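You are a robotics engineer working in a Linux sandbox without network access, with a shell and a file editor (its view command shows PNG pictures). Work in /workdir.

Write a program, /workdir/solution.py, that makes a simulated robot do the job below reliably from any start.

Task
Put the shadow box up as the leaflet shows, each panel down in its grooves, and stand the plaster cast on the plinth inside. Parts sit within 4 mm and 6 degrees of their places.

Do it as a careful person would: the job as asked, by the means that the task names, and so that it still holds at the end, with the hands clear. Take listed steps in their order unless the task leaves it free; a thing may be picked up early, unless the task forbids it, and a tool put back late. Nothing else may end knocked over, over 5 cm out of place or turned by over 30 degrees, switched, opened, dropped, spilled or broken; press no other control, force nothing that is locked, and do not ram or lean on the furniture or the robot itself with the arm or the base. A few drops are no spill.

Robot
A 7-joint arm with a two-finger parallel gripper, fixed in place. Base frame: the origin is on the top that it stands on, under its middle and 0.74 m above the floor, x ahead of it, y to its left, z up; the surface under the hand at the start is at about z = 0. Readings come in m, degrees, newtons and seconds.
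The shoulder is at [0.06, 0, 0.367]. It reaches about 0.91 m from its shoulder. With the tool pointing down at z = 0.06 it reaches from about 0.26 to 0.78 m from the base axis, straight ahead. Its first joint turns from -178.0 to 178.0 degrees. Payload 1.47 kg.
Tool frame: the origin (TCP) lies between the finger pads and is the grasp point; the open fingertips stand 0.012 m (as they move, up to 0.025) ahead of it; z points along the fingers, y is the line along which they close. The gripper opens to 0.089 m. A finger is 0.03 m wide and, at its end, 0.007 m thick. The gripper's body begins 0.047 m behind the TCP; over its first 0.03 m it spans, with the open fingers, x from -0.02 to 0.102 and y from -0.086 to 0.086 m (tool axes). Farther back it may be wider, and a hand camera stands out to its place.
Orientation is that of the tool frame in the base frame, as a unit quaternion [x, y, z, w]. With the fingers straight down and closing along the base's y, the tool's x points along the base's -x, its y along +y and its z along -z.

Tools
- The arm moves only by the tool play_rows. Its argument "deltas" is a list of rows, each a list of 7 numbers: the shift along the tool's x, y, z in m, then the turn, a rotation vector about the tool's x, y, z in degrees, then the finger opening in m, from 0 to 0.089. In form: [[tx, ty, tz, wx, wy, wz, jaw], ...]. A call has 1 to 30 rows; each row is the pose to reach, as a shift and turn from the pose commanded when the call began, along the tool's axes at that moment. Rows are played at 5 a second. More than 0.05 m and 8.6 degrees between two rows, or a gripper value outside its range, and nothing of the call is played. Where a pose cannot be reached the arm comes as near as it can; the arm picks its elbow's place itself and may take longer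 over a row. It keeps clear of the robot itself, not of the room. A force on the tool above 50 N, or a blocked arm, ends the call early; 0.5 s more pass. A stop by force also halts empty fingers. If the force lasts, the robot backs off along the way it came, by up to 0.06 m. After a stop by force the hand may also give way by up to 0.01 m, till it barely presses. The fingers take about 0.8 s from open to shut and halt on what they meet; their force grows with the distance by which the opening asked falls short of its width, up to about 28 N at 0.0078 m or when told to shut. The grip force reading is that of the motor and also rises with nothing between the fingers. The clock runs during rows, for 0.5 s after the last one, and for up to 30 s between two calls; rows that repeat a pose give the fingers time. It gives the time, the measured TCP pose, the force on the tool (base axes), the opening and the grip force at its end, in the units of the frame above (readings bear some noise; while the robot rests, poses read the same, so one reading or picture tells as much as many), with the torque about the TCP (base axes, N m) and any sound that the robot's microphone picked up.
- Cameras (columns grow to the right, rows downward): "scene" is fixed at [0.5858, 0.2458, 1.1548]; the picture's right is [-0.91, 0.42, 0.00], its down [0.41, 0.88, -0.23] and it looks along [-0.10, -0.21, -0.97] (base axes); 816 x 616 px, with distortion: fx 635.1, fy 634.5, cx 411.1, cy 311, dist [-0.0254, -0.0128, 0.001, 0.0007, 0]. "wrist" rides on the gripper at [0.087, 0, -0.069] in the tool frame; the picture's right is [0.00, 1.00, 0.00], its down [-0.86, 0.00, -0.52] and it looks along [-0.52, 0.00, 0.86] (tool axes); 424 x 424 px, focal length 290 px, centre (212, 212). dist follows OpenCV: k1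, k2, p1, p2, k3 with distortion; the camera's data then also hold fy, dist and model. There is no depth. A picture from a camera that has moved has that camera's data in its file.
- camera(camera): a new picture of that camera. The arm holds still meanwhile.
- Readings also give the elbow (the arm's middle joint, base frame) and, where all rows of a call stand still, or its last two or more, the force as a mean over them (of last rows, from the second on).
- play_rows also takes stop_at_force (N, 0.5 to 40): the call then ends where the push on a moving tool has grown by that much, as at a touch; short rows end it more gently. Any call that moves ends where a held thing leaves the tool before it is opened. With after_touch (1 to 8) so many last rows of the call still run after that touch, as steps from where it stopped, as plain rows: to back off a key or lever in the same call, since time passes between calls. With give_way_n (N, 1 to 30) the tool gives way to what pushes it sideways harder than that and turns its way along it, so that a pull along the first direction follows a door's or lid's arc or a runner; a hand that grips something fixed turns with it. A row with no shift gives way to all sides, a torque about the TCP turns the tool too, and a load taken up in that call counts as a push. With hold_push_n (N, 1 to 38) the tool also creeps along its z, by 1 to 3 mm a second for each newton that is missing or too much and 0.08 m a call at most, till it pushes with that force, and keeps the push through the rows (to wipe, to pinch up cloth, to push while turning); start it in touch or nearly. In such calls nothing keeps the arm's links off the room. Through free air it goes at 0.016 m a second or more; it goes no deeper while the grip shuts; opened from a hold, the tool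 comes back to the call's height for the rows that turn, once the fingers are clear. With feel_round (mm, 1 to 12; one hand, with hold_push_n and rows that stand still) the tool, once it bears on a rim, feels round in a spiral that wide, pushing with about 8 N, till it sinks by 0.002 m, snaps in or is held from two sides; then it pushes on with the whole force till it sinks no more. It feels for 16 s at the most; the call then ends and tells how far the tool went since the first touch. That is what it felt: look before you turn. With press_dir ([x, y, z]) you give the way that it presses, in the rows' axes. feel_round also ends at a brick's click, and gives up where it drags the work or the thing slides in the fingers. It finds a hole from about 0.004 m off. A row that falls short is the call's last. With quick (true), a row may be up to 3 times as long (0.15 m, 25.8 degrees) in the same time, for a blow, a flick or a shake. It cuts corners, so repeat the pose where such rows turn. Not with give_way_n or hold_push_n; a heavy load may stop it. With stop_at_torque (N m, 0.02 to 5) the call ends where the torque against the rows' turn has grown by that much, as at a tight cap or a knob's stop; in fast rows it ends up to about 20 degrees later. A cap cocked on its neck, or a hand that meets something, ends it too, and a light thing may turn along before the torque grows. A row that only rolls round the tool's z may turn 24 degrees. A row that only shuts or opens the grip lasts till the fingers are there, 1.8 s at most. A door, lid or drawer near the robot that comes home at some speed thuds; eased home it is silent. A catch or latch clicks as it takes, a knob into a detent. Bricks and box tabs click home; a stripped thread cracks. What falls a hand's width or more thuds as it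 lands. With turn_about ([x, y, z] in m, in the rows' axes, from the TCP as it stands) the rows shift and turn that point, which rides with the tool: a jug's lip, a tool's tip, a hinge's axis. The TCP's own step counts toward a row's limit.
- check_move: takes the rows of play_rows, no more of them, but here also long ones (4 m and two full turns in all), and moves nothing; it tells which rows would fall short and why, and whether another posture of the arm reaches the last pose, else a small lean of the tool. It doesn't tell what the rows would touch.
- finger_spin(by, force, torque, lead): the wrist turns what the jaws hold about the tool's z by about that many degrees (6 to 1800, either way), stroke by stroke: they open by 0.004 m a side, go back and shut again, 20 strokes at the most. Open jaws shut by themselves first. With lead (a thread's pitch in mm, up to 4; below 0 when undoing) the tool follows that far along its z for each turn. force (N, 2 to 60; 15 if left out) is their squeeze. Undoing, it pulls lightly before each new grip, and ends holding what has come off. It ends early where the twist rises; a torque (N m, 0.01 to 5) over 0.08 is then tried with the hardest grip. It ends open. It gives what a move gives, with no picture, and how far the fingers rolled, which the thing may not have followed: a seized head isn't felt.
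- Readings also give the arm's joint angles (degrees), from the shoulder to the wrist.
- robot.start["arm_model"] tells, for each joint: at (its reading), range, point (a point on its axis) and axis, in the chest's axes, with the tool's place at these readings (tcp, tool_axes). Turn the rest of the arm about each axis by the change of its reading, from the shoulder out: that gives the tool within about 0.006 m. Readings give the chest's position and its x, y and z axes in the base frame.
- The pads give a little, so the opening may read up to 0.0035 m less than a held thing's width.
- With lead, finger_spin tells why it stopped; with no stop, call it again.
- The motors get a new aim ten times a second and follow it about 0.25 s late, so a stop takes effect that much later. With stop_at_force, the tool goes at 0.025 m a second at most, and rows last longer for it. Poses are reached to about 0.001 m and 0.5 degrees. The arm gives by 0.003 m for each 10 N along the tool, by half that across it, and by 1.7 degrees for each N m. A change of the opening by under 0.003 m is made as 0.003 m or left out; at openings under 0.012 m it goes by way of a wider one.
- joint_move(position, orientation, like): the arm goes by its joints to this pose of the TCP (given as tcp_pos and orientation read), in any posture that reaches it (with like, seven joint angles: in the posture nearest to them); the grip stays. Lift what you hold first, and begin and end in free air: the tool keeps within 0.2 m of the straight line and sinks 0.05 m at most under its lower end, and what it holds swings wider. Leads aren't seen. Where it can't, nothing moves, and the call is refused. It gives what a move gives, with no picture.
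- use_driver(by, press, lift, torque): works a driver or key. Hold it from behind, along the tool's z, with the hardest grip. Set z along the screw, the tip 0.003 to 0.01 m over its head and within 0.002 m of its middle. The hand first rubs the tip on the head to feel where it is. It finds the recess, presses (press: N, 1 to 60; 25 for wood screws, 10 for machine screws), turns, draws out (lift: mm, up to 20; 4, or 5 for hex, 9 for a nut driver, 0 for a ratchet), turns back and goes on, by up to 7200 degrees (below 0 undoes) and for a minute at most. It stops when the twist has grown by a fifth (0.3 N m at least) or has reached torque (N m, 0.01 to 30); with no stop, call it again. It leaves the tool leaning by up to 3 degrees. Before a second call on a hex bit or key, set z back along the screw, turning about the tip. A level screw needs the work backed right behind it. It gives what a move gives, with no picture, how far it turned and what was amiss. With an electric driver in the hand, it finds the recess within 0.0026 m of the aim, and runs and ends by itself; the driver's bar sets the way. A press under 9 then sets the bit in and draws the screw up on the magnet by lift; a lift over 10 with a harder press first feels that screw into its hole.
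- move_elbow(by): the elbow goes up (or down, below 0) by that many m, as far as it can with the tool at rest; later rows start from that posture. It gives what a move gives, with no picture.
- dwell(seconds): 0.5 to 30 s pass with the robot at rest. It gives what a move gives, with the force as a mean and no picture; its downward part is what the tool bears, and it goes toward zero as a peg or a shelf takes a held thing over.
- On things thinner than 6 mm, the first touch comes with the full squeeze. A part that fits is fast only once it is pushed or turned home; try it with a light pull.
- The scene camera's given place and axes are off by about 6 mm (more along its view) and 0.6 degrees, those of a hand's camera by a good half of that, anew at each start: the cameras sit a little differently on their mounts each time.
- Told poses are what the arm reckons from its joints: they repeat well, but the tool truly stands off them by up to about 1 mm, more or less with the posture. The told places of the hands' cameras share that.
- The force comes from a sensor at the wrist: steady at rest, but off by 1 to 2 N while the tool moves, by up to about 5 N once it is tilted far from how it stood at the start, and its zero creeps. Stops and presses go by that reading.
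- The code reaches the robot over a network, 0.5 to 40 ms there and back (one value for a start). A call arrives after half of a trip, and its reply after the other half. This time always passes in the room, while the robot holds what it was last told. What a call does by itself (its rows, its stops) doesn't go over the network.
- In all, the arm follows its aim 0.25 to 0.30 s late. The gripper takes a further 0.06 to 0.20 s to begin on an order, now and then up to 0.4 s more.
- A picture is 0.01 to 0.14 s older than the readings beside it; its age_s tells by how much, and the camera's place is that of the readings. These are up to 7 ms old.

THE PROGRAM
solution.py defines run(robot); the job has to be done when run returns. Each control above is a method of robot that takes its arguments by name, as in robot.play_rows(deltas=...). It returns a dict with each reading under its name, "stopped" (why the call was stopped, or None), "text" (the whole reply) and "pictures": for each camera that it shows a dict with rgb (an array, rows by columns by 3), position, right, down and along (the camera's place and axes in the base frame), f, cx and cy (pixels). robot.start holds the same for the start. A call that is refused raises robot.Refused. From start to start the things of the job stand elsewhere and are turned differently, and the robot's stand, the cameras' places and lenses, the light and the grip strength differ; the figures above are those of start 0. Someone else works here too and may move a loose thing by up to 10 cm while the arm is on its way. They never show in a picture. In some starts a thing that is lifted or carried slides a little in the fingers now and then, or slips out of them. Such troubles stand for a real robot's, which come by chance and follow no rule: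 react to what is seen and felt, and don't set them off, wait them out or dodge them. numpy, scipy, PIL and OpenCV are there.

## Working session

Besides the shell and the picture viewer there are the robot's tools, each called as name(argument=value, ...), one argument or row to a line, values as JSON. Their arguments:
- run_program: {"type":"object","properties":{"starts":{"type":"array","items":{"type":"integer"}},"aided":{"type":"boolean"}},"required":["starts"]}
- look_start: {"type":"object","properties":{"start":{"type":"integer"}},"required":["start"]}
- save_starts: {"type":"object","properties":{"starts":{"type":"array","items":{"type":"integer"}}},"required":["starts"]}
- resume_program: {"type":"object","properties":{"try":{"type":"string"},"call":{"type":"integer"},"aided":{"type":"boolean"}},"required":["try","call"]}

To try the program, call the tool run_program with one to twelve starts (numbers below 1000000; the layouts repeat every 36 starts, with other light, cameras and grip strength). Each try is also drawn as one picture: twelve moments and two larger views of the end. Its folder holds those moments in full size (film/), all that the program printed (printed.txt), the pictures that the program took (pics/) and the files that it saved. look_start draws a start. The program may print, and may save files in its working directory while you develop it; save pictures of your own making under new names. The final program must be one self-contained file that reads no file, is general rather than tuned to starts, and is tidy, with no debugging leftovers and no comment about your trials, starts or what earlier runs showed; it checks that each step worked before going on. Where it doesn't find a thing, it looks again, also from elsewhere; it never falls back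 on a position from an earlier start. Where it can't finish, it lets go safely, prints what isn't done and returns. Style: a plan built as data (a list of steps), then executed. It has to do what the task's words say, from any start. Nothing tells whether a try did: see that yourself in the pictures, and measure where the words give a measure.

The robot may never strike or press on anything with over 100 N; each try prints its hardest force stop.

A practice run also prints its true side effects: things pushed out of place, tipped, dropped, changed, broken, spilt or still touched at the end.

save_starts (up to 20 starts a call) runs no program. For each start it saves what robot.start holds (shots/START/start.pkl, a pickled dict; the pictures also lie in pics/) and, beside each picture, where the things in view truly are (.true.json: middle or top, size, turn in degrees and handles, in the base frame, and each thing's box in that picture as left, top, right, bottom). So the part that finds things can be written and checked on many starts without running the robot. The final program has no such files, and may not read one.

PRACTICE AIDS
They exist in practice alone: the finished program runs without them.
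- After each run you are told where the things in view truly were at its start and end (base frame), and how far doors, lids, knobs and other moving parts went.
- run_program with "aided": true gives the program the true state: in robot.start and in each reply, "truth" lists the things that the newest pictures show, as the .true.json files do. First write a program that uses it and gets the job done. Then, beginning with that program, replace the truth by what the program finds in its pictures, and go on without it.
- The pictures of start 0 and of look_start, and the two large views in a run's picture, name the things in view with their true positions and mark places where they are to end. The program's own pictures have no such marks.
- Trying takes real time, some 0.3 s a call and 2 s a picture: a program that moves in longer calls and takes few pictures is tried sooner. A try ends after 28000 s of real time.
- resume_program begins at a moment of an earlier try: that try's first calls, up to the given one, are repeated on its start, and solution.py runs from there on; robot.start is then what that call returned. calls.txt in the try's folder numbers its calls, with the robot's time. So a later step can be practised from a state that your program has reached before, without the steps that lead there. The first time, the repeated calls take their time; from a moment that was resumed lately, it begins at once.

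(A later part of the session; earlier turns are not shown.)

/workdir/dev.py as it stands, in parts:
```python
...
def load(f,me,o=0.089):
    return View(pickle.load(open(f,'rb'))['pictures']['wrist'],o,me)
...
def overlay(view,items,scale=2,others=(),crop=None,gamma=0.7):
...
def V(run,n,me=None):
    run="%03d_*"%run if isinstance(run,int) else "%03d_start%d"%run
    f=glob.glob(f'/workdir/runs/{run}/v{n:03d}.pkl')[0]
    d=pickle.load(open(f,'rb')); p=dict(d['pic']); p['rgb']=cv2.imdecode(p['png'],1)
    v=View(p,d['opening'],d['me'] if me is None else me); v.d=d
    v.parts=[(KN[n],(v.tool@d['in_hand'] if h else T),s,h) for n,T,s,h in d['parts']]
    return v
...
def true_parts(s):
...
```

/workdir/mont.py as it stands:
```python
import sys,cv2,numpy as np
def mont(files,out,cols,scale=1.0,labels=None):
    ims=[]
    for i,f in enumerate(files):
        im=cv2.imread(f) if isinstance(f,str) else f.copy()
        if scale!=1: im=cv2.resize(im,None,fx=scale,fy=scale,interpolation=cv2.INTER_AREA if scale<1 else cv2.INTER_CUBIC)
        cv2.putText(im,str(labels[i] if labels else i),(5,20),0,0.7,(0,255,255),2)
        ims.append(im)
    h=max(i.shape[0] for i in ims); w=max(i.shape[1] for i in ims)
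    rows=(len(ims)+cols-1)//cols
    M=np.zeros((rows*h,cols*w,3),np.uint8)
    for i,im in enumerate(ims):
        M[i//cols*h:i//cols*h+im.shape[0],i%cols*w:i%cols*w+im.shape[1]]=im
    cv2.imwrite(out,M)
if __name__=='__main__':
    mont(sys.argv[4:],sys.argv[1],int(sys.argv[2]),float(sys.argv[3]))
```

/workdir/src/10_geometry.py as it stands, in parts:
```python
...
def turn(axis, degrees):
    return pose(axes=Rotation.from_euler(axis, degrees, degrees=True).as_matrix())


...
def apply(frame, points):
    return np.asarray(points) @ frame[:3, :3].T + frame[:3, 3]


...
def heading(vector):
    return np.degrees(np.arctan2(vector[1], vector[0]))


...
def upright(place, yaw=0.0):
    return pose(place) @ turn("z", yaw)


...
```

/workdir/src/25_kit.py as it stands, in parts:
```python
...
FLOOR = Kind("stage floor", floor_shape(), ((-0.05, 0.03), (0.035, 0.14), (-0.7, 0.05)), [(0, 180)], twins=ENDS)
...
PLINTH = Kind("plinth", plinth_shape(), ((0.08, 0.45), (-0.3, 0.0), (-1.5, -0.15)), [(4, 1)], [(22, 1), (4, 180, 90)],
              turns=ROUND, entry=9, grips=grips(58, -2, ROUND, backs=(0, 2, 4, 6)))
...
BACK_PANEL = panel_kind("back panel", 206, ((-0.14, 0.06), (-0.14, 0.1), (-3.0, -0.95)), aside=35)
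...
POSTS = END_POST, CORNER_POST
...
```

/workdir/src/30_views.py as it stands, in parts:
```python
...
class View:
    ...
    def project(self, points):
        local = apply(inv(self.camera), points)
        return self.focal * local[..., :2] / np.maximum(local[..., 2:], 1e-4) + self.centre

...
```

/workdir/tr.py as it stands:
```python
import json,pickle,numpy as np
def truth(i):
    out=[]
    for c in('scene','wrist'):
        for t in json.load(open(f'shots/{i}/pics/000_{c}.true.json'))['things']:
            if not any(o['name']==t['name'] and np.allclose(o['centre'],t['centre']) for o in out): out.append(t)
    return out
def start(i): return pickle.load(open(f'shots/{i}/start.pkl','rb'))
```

View /workdir/runs/014_start36/film.png

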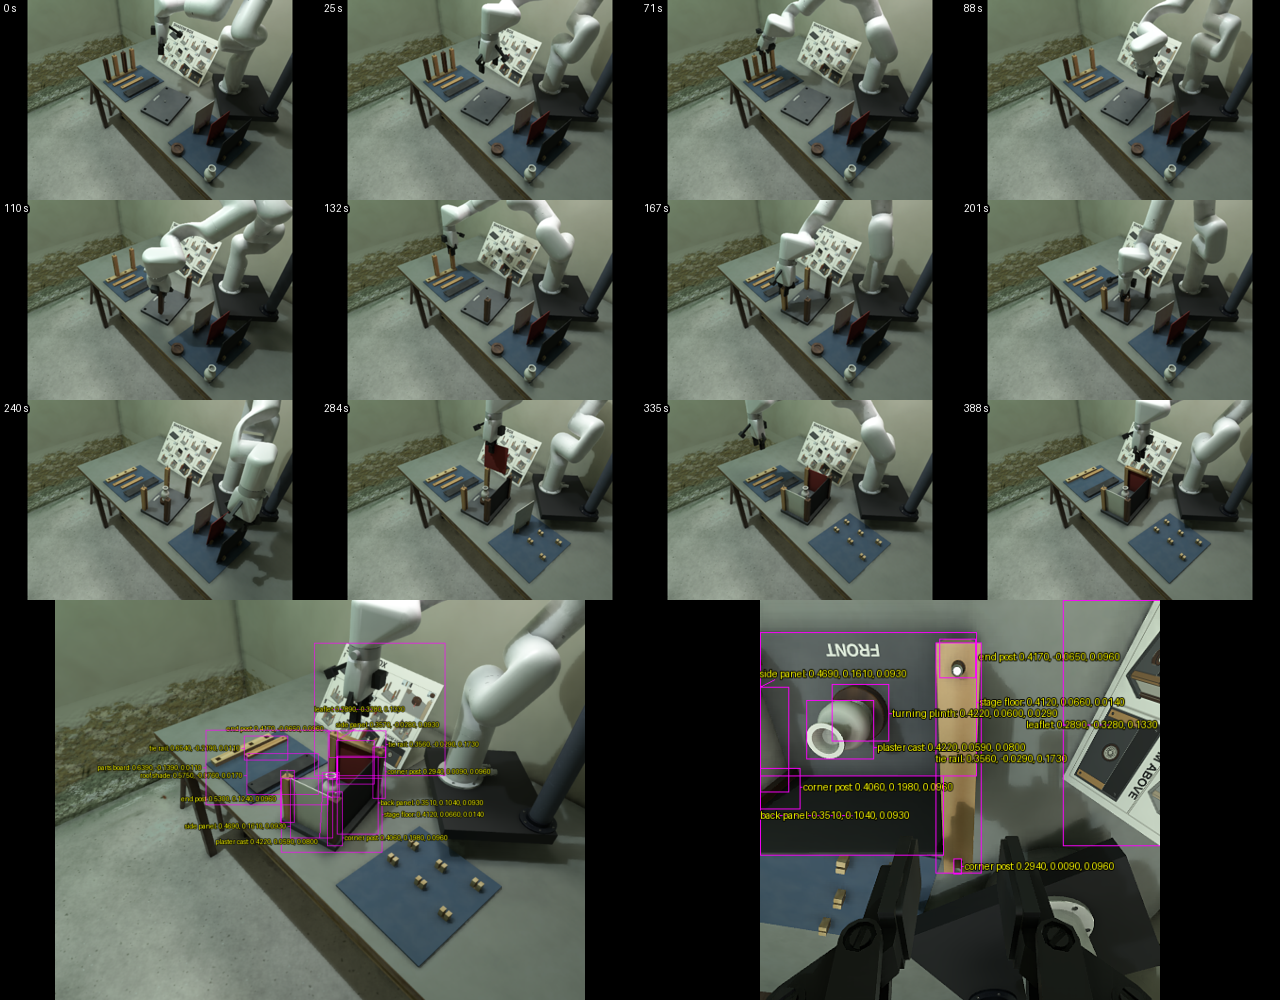

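```bash
cd /workdir && cat >> dev.py <<'E'

def LOG(run):
    f=open(glob.glob('/workdir/runs/%03d_start%d/log.pkl'%run)[0],'rb'); out=[]
    while True:
        try: out.append(pickle.load(f))
        except EOFError: return out
E
cat > tmp/a.py <<'E'
import sys; sys.path.insert(0,'/workdir')
from dev import *
L=LOG((14,36))
for i,(n,k,r) in enumerate(L):
    if r['stopped'] and ('row' not in r['stopped'] or 340<r['time_s']<346): print(i,n,r['time_s'],r['stopped'],r['tcp_pos'],{a:b for a,b in k.items() if a!='deltas'})
print(L[-4][2]['text']); print([r['stopped'] for n,k,r in L if r['stopped']][-1])
ims=[]
for run,n in (((14,60),29),((14,60),30),((14,36),28),((14,36),29)):
    v=V(run,n); T=[T for k,T,s,h in v.parts if k is PLINTH][0]
    c=(0.427,0.077,0.028) if run[1]==60 else (0.35,0.37,0.028)
    if n!=29 or run[1]==60: T=upright(c)
    p=v.project(T[:3,3]); r=60 if n!=28 else 100
    if n==29 and run[1]==36: r=130
    ims.append(cv2.resize(overlay(v,[(PLINTH.shape,T)],4,crop=(max(0,p[0]-r),max(0,p[1]-r),p[0]+r,p[1]+r)),(480,480)))
for n in (47,48): ims.append(cv2.resize(overlay(V((14,36),n),[],1),(480,480)))
mont(ims,'/workdir/tmp/a.png',3,1.0)
E
python tmp/a.py
```

```text
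1 joint_move 3.7 the force on the tool passed its limit at 50 N (the readings are from after the stop); the commanded pose is now the measured one [0.1766, -0.415, 0.5424] {'position': [-0.024597899434183557, -0.4693558813346497, 0.54], 'orientation': [-0.6564954269642367, 0.6918018332727519, -0.20699221302641496, -0.21812428017515917], 'like': [-102.95522980693241, -24.552477447029332, 0.5271965902943925, 120.05973980058063, 7.300150458941042, 50.06730507992458, -12.356772671411793]}
154 play_rows 341.4 stopped in row 9: the force on the tool changed by as much as was asked; the commanded pose now lies on the row's line, as far along as the tool got [0.7009, -0.1383, 0.04] {'stop_at_force': 7}
155 play_rows 342.7 stopped in row 2: the force on the tool changed by as much as was asked; the commanded pose now lies on the row's line, as far along as the tool got [0.7025, -0.1405, 0.0401] {'stop_at_force': 7}
time_s: 385.0
tcp_pos: [0.3552, -0.0293, 0.1947]
orientation: [0.964, -0.266, -0.003, 0.0]
force: [-0.3, -0.2, 0.1]
wrist_torque: [0.11, -0.01, 0.0]
opening: 0.0241
gripper_force: 27.3
joint angles: [-4.8, -20.5, -0.9, 161.6, -0.4, 39.2, 25.5]
elbow: [0.007, 0.004, 0.6599]
joints allow a turn about the tool's z of: [200.0, -250.0]
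chest position: [0.0001, 0.0001, 0.3669]
chest axes: [[1.0, 0.0, 0.0], [0.0, 1.0, 0.0], [0.0, 0.0, 1.0]]
stops so far: 1, the hardest at 50 N
stopped in row 4: the force on the tool changed by as much as was asked; the commanded pose now lies on the row's line, as far along as the tool got
stopped in row 4: the force on the tool changed by as much as was asked; the commanded pose now lies on the row's line, as far along as the tool got
```

View /workdir/tmp/a.png

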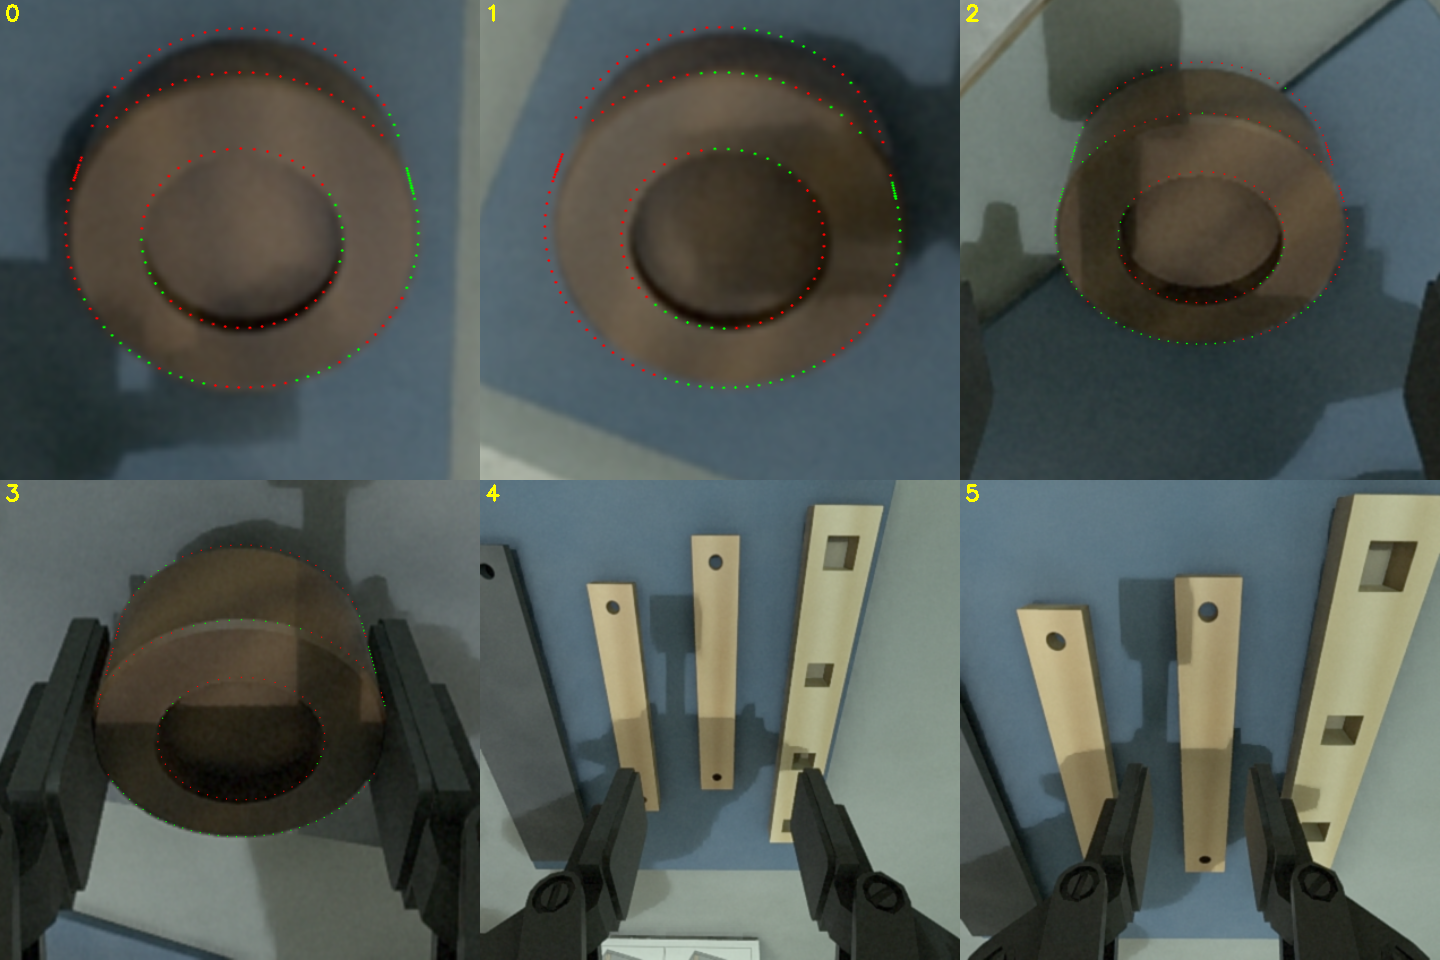

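```bash
cd /workdir && cat > tmp/a.py <<'E'
import sys; sys.path.insert(0,'/workdir')
from dev import *
from tr import start,truth
for s in range(36):
    st=start(s); P=true_parts(s); posts=np.array([T[:3,3] for k,T,t in P if k in POSTS]); n=heading(np.linalg.svd((posts-posts.mean(0))[:,:2])[2][0]); n=(n+90)%180-90
    F=[T for k,T,t in P if k is FLOOR][0]; Rn=turn('z',-n); sc=st['pictures']['scene']
    L=[apply(Rn,t['centre'])[:2] for t in truth(s) if t['name']=='leaflet']
    if s%3==0: print(s,'table %.0f'%n,'tcp az %.0f'%(heading(st['tcp_pos'])-n),apply(Rn,st['tcp_pos'])[:2],'floor az %.0f'%(heading(F[:3,3])-n),apply(Rn,F[:3,3])[:2],'rack',apply(Rn,posts.mean(0))[:2],'back',[apply(Rn,T[:3,3])[:2] for k,T,t in P if k is BACK_PANEL][0],L,np.round(sc['position'],2))
E
python tmp/a.py; python mont.py tmp/a.png 2 0.8 shots/0/pics/000_scene.png shots/24/pics/000_scene.png
```

```text
0 table 46 tcp az -71 [ 0.15 -0.44] floor az -37 [ 0.34 -0.25] rack [ 0.37 -0.66] back [0.33 0.17] [array([-0.03, -0.44])] [0.59 0.25 1.15]
3 table 3 tcp az -10 [ 0.46 -0.08] floor az -37 [ 0.33 -0.25] rack [ 0.32 -0.66] back [0.32 0.14] [] [ 0.56 -0.49  1.09]
6 table -0 tcp az -45 [ 0.28 -0.28] floor az -31 [ 0.37 -0.23] rack [ 0.4  -0.63] back [0.33 0.15] [array([-0.01, -0.44])] [ 0.52 -0.34  1.09]
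9 table -5 tcp az -35 [ 0.34 -0.24] floor az -11 [ 0.39 -0.07] rack [ 0.4  -0.49] back [0.29 0.29] [array([ 0.01, -0.41])] [0.8  0.12 1.41]
12 table 1 tcp az 12 [0.45 0.09] floor az -24 [ 0.39 -0.17] rack [ 0.37 -0.6 ] back [0.32 0.2 ] [] [ 0.73 -0.57  1.4 ]
15 table 1 tcp az -44 [ 0.36 -0.35] floor az -39 [ 0.31 -0.25] rack [ 0.37 -0.64] back [0.32 0.16] [array([-0.01, -0.39])] [ 0.63 -0.25  1.13]
18 table 43 tcp az -4 [ 0.41 -0.03] floor az -30 [ 0.38 -0.22] rack [ 0.42 -0.64] back [0.33 0.19] [] [0.46 0.63 1.41]
21 table 47 tcp az -2 [ 0.5  -0.02] floor az -32 [ 0.36 -0.23] rack [ 0.35 -0.67] back [0.33 0.17] [] [0.58 0.42 1.47]
24 table 3 tcp az -30 [ 0.44 -0.25] floor az -28 [ 0.27 -0.15] rack [ 0.29 -0.59] back [0.3  0.23] [] [ 0.53 -0.13  1.13]
27 table -9 tcp az -47 [ 0.26 -0.29] floor az -15 [ 0.42 -0.11] rack [ 0.46 -0.54] back [0.28 0.28] [array([ 0.09, -0.39])] [ 0.56 -0.28  1.1 ]
30 table 42 tcp az -39 [ 0.36 -0.29] floor az -20 [ 0.33 -0.12] rack [ 0.38 -0.54] back [0.3  0.28] [array([ 0.06, -0.41])] [ 1.3  -0.05  1.17]
33 table 1 tcp az 10 [0.38 0.07] floor az -29 [ 0.38 -0.21] rack [ 0.38 -0.65] back [0.32 0.19] [] [0.73 0.09 1.39]
```

View /workdir/tmp/a.png

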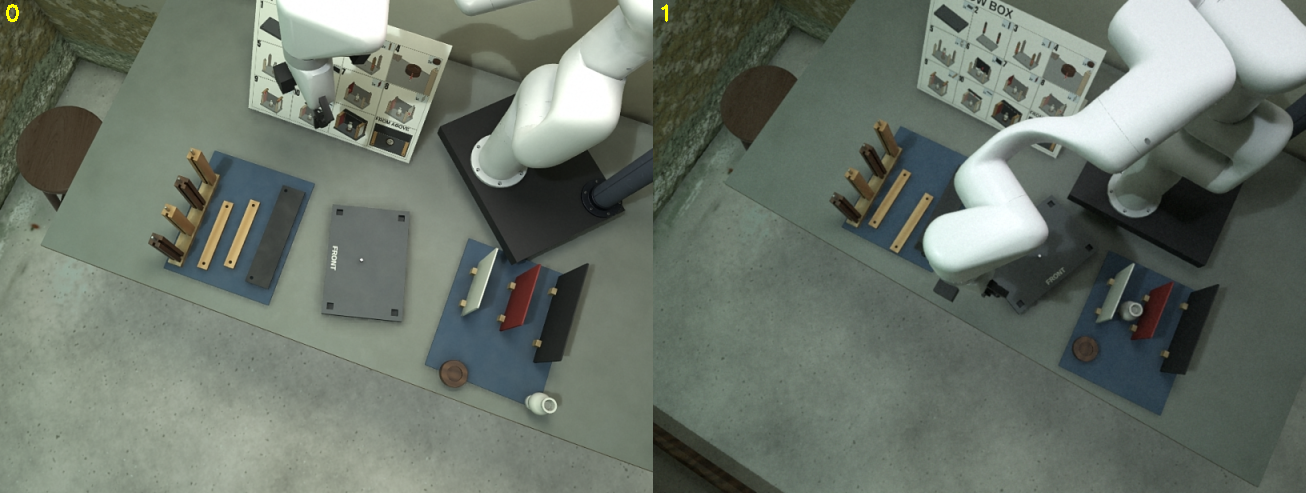

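```bash
cd /workdir; ls; wc -l src/*.py devhead.py dev.py; cat mk.sh; cat src/10_geometry.py src/20_shapes.py
```

```text
__pycache__
cam.py
dev.py
devhead.py
exp1.py
exp2.py
exp3.py
exphead.py
lib0.py
mk.sh
mont.py
pics
runs
shots
solution.py
src
start0
t1.py
t2.py
t3.py
t3.sh
t4.py
tmp
tr.py
truthfind.py
   82 src/10_geometry.py
  173 src/20_shapes.py
  156 src/25_kit.py
  195 src/30_views.py
  159 src/35_finder.py
  169 src/40_arm.py
  131 src/50_bench.py
  432 src/60_job.py
   44 devhead.py
   86 dev.py
 1627 total
#!/bin/sh
cd /workdir; cat src/*.py devhead.py "$@" > solution.py; python -m py_compile solution.py
import itertools

import cv2
import numpy as np
from scipy.ndimage import gaussian_filter1d, maximum_filter1d
from scipy.spatial import cKDTree
from scipy.spatial.transform import Rotation

MM = 0.001
DEG = np.pi / 180
UP = np.array([0.0, 0.0, 1.0])


# ---------------------------------------------------------------- poses (4 x 4 matrices)

def pose(place=(0, 0, 0), axes=np.eye(3)):
    result = np.eye(4)
    result[:3, :3] = axes
    result[:3, 3] = place
    return result


def shift(x=0.0, y=0.0, z=0.0):
    return pose((x, y, z))


def turn(axis, degrees):
    return pose(axes=Rotation.from_euler(axis, degrees, degrees=True).as_matrix())


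def twist(step):
    """The pose for a shift and a rotation vector."""
    return pose(step[:3], cv2.Rodrigues(np.array(step[3:6], float))[0])


def untwist(frame):
    return np.r_[frame[:3, 3], Rotation.from_matrix(frame[:3, :3]).as_rotvec()]


def inv(frame):
    return pose(-frame[:3, :3].T @ frame[:3, 3], frame[:3, :3].T)


def apply(frame, points):
    return np.asarray(points) @ frame[:3, :3].T + frame[:3, 3]


def unit(vectors):
    return vectors / (np.linalg.norm(vectors, axis=-1, keepdims=True) + 1e-12)


def heading(vector):
    return np.degrees(np.arctan2(vector[1], vector[0]))


def wrap(degrees):
    return (degrees + 180) % 360 - 180


def tilt(frame):
    return np.degrees(np.arccos(np.clip(frame[2, 2], -1, 1)))


def upright(place, yaw=0.0):
    return pose(place) @ turn("z", yaw)


def hand_pose(place, yaw, lean=0.0):
    """Fingers down, the camera's side towards yaw; a lean raises that side."""
    return upright(place, yaw) @ turn("x", 180) @ turn("y", lean)


def spread(shifts, turns):
    """How far a pose may be off: three shifts in mm and three turns in degrees."""
    return np.r_[np.multiply(shifts, MM), np.multiply(turns, DEG)]


def apart(first, second, millimetres, degrees):
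    """How far two poses differ, in units of this shift and this turn."""
    return np.linalg.norm(untwist(inv(first) @ second) / spread((millimetres,) * 3, (degrees,) * 3))


# ---------------------------------------------------------------- shapes (given in mm, kept in m)

class Shape:
    """A solid of boxes and at most one turned body, with the edges that a camera can see on it."""

    def __init__(self):
        self.boxes = []
        self.profile = self.contour = None
        self.points = np.zeros((0, 3))
        self.tangents = np.zeros((0, 3))
        self.edge_ids = np.zeros(0, int)

    def _add_edge(self, points, tangents):
        self.edge_ids = np.r_[self.edge_ids, np.full(len(points), len(self.points))]
        self.points = np.r_[self.points, points * MM]
        self.tangents = np.r_[self.tangents, np.broadcast_to(unit(tangents), points.shape)]

    def line(self, a, b):
        a, b = np.array(a, float), np.array(b, float)
        length = np.linalg.norm(b - a)
        count = max(2, int(length / np.clip(length / 12, 0.8, 2.5)))
        margin = min(1.2 / length, 0.35)
        self._add_edge(a + np.linspace(margin, 1 - margin, count)[:, None] * (b - a), b - a)
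        return self

    def loop(self, corners, z):
        for a, b in zip(corners, corners[1:] + corners[:1]):
            self.line((*a, z), (*b, z))
        return self

    def ring(self, x, y, z, radius):
        angle = np.linspace(0, 2 * np.pi, max(20, int(radius * 3)), endpoint=False)
        cos, sin = np.cos(angle), np.sin(angle)
        self._add_edge(np.c_[x + radius * cos, y + radius * sin, z + 0 * cos], np.c_[-sin, cos, 0 * cos])
        return self

    def box(self, xs, ys, zs):
        self.boxes.append(np.sort([xs, ys, zs]).T * MM)
        return self

    def prism(self, corners, low, high):
        xs, ys = np.array(corners).T
        for corner in corners:
            self.line((*corner, low), (*corner, high))
        return self.loop(corners, low).loop(corners, high).box((min(xs), max(xs)), (min(ys), max(ys)), (low, high))

    def turned(self, profile):
        """A body of revolution from (height, radius) pairs, bottom first."""
        self.profile = np.array(profile, float) * MM
        slopes = np.diff(self.profile[:, 1]) / np.diff(self.profile[:, 0])
        heights = np.arange(self.profile[0, 0] + MM, self.profile[-1, 0] - MM / 2, MM)
        self.contour = [(z, slopes[np.searchsorted(self.profile[:, 0], z) - 1]) for z in heights]
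        for z, below, above in zip(self.profile[1:, 0], slopes, slopes[1:]):
            self.contour += [(z, slope) for slope in np.arange(above, below, 0.03)]
        return self

    def radius(self, z):
        return np.interp(z, *self.profile.T, left=-1, right=-1)

    def edges(self, eye):
        """Points, directions and numbers of all edges, with the outline that is seen from eye."""
        if self.profile is None:
            return self.points, self.tangents, self.edge_ids
        z, slope = np.transpose(self.contour)
        radius = self.radius(z)
        cos = (radius + slope * (eye[2] - z)) / (np.hypot(eye[0], eye[1]) + 1e-9)
        z, radius, slope, cos = (np.tile(v[abs(cos) < 0.98], 2) for v in (z, radius, slope, cos))
        side = np.repeat([1, -1], len(z) // 2)
        angle = np.arctan2(eye[1], eye[0]) + side * np.arccos(cos)
        points = np.c_[radius * np.cos(angle), radius * np.sin(angle), z]
        tangents = unit(np.cross(np.c_[np.cos(angle), np.sin(angle), -slope], eye - points))
        return np.r_[self.points, points], np.r_[self.tangents, tangents], np.r_[self.edge_ids, side - 2]

    def entry(self, eye, rays, grow=0.0):
        """After how many of their lengths the rays from eye meet one of the boxes."""
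        steps = 1 / np.where(abs(rays) < 1e-9, 1e-9, rays).T
        nearest = np.full(len(rays), np.inf)
        for low, high in self.boxes:
            a, b = (low - grow - eye)[:, None] * steps, (high + grow - eye)[:, None] * steps
            enter, leave = np.minimum(a, b).max(0), np.maximum(a, b).min(0)
            nearest = np.where((enter < leave) & (leave > 0), np.minimum(nearest, enter), nearest)
        return nearest

    def hides(self, eye, points, grow=-0.1 * MM):
        """Which of the points lie behind this solid, seen from eye."""
        rays = points - eye
        hidden = self.entry(eye, rays, grow) < 1
        if self.profile is not None:
            way = unit(-rays)
            nearest = ((self.profile[:, 0].mean() * UP - points) * way).sum(1)
            reach = np.maximum(nearest[:, None] + np.arange(-50, 50, 1.5) * MM, 0)
            path = points[:, None] + reach[..., None] * way[:, None]
            inside = np.hypot(path[..., 0], path[..., 1]) < self.radius(path[..., 2]) + 3 * min(grow, 0) + max(grow, 0)
            inside &= (path[..., 2] > self.profile[0, 0] - grow) & (path[..., 2] < self.profile[-1, 0] + grow)
            hidden |= inside.any(1)
        return hidden

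    def distance(self, points):
        """How far each point lies outside this solid (below 0: inside)."""
        gaps = [np.maximum(low - points, points - high) for low, high in self.boxes]
        if self.profile is not None:
            (low, _), (high, _), z = self.profile[0], self.profile[-1], points[:, 2]
            gaps.append(np.c_[np.hypot(*points[:, :2].T) - np.interp(z, *self.profile.T), np.maximum(low - z, z - high)])
        return np.min([np.linalg.norm(np.maximum(gap, 0), axis=1) + np.minimum(gap.max(1), 0) for gap in gaps], 0)

    def bounds(self):
        corners = [corner for box in self.boxes for corner in box]
        if self.profile is not None:
            corners += [(side * radius, side * radius, z) for z, radius in self.profile for side in (1, -1)]
        return np.min(corners, 0), np.max(corners, 0)

    def creases(self):
        """Pieces of the main body's convex edges: their middles, their runs and the normals on either side."""
        if self.profile is None:
            low, high = self.boxes[0]
            corners = ((high[0], high[1]), (low[0], high[1]), (low[0], low[1]), (high[0], low[1]))
            levels = np.array([[(*corner, z) for corner in corners] for z in (low[2], high[2])])
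        else:
            angles = np.arange(0, 360, 24) * DEG
            levels = np.array([np.c_[r * np.cos(angles), r * np.sin(angles), z + 0 * angles] for z, r in self.profile])
        around, upward = np.roll(levels, -1, 1) - levels, np.diff(levels, axis=0)
        faces = unit(np.cross(around[:-1], upward))
        cap = np.broadcast_to(UP, faces[:1].shape)
        capped = np.r_[-cap, faces, cap]
        edges = np.r_[np.stack([levels, around, capped[1:], capped[:-1]], 2),
                      np.stack([levels[:-1], upward, np.roll(faces, 1, 1), faces], 2)].reshape(-1, 4, 3)
        piece = max(0.016, np.linalg.norm(edges[:, 1], axis=1).max() / 7)
        pieces = []
        for start, run, first, second in edges:
            count = int(np.ceil(np.linalg.norm(run) / piece))
            if np.cross(first, second) @ run > 0:
                pieces += [(start + (i + 0.5) / count * run, run / count, first, second) for i in range(count)]
        return np.array(pieces, np.float32).transpose(1, 0, 2)

    def skin(self):
        """Points all over the surface."""
        parts = []
        for low, high in self.boxes:
            step = max(5 * MM, (high - low).max() / 35)
            ticks = [np.linspace(a, b, int((b - a) / step) + 2) for a, b in zip(low, high)]
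            grid = np.stack(np.meshgrid(*ticks), -1).reshape(-1, 3)
            parts.append(grid[((grid == low) | (grid == high)).any(1)])
        if self.profile is not None:
            z, angle = np.meshgrid(np.linspace(*self.profile[[0, -1], 0], 16), np.arange(0, 360, 15) * DEG)
            parts.append(np.stack([self.radius(z) * np.cos(angle), self.radius(z) * np.sin(angle), z], -1).reshape(-1, 3))
        return np.concatenate(parts)


def rectangle(length, width, x=0.0, y=0.0):
    return [(x + i * length / 2, y + j * width / 2) for i, j in ((1, 1), (-1, 1), (-1, -1), (1, -1))]


def fingertip(opening):
    """How far the fingertips stand ahead of the TCP."""
    return np.interp(opening, [0.0, 0.025, 0.05, 0.07, 0.089], [0.025, 0.0248, 0.0228, 0.019, 0.012])


def hand_shape(opening):
    """Fingers, linkage, body, camera and wrist, in the tool's frame."""
    half, tip = opening / MM / 2, fingertip(opening) / MM
    link = np.interp(half, [2, 12.5, 25, 44.5], [56, 65, 75, 87])
    hand = Shape()
    for side in (1, -1):
        hand.box((-16, 16), (side * half, side * (half + 7)), (tip - 42, tip))
        hand.box((-10, 10), (side * half, side * (half + 13)), (tip - 44, tip - 9))
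        hand.box((-16, 16), (side * (half + 3), side * (half + 20)), (tip - 75, tip - 42))
        hand.box((-16, 16), (side * (half + 3), side * (half + link + 20) / 2), (tip - 75, tip - 51))
        hand.box((-16, 16), (side * 20, side * link), (-100, tip - 59))
    hand.box((-26, 26), (-55, 55), (-85, -47)).box((-33, 33), (-55, 55), (-125, -85))
    hand.box((-45, 45), (-58, 58), (-260, -125)).box((-59, -30), (-22, 22), (-128, -82))
    return hand.box((76, 115), (-18, 18), (-108, -64)).box((30, 80), (-8, 8), (-132, -92))
```

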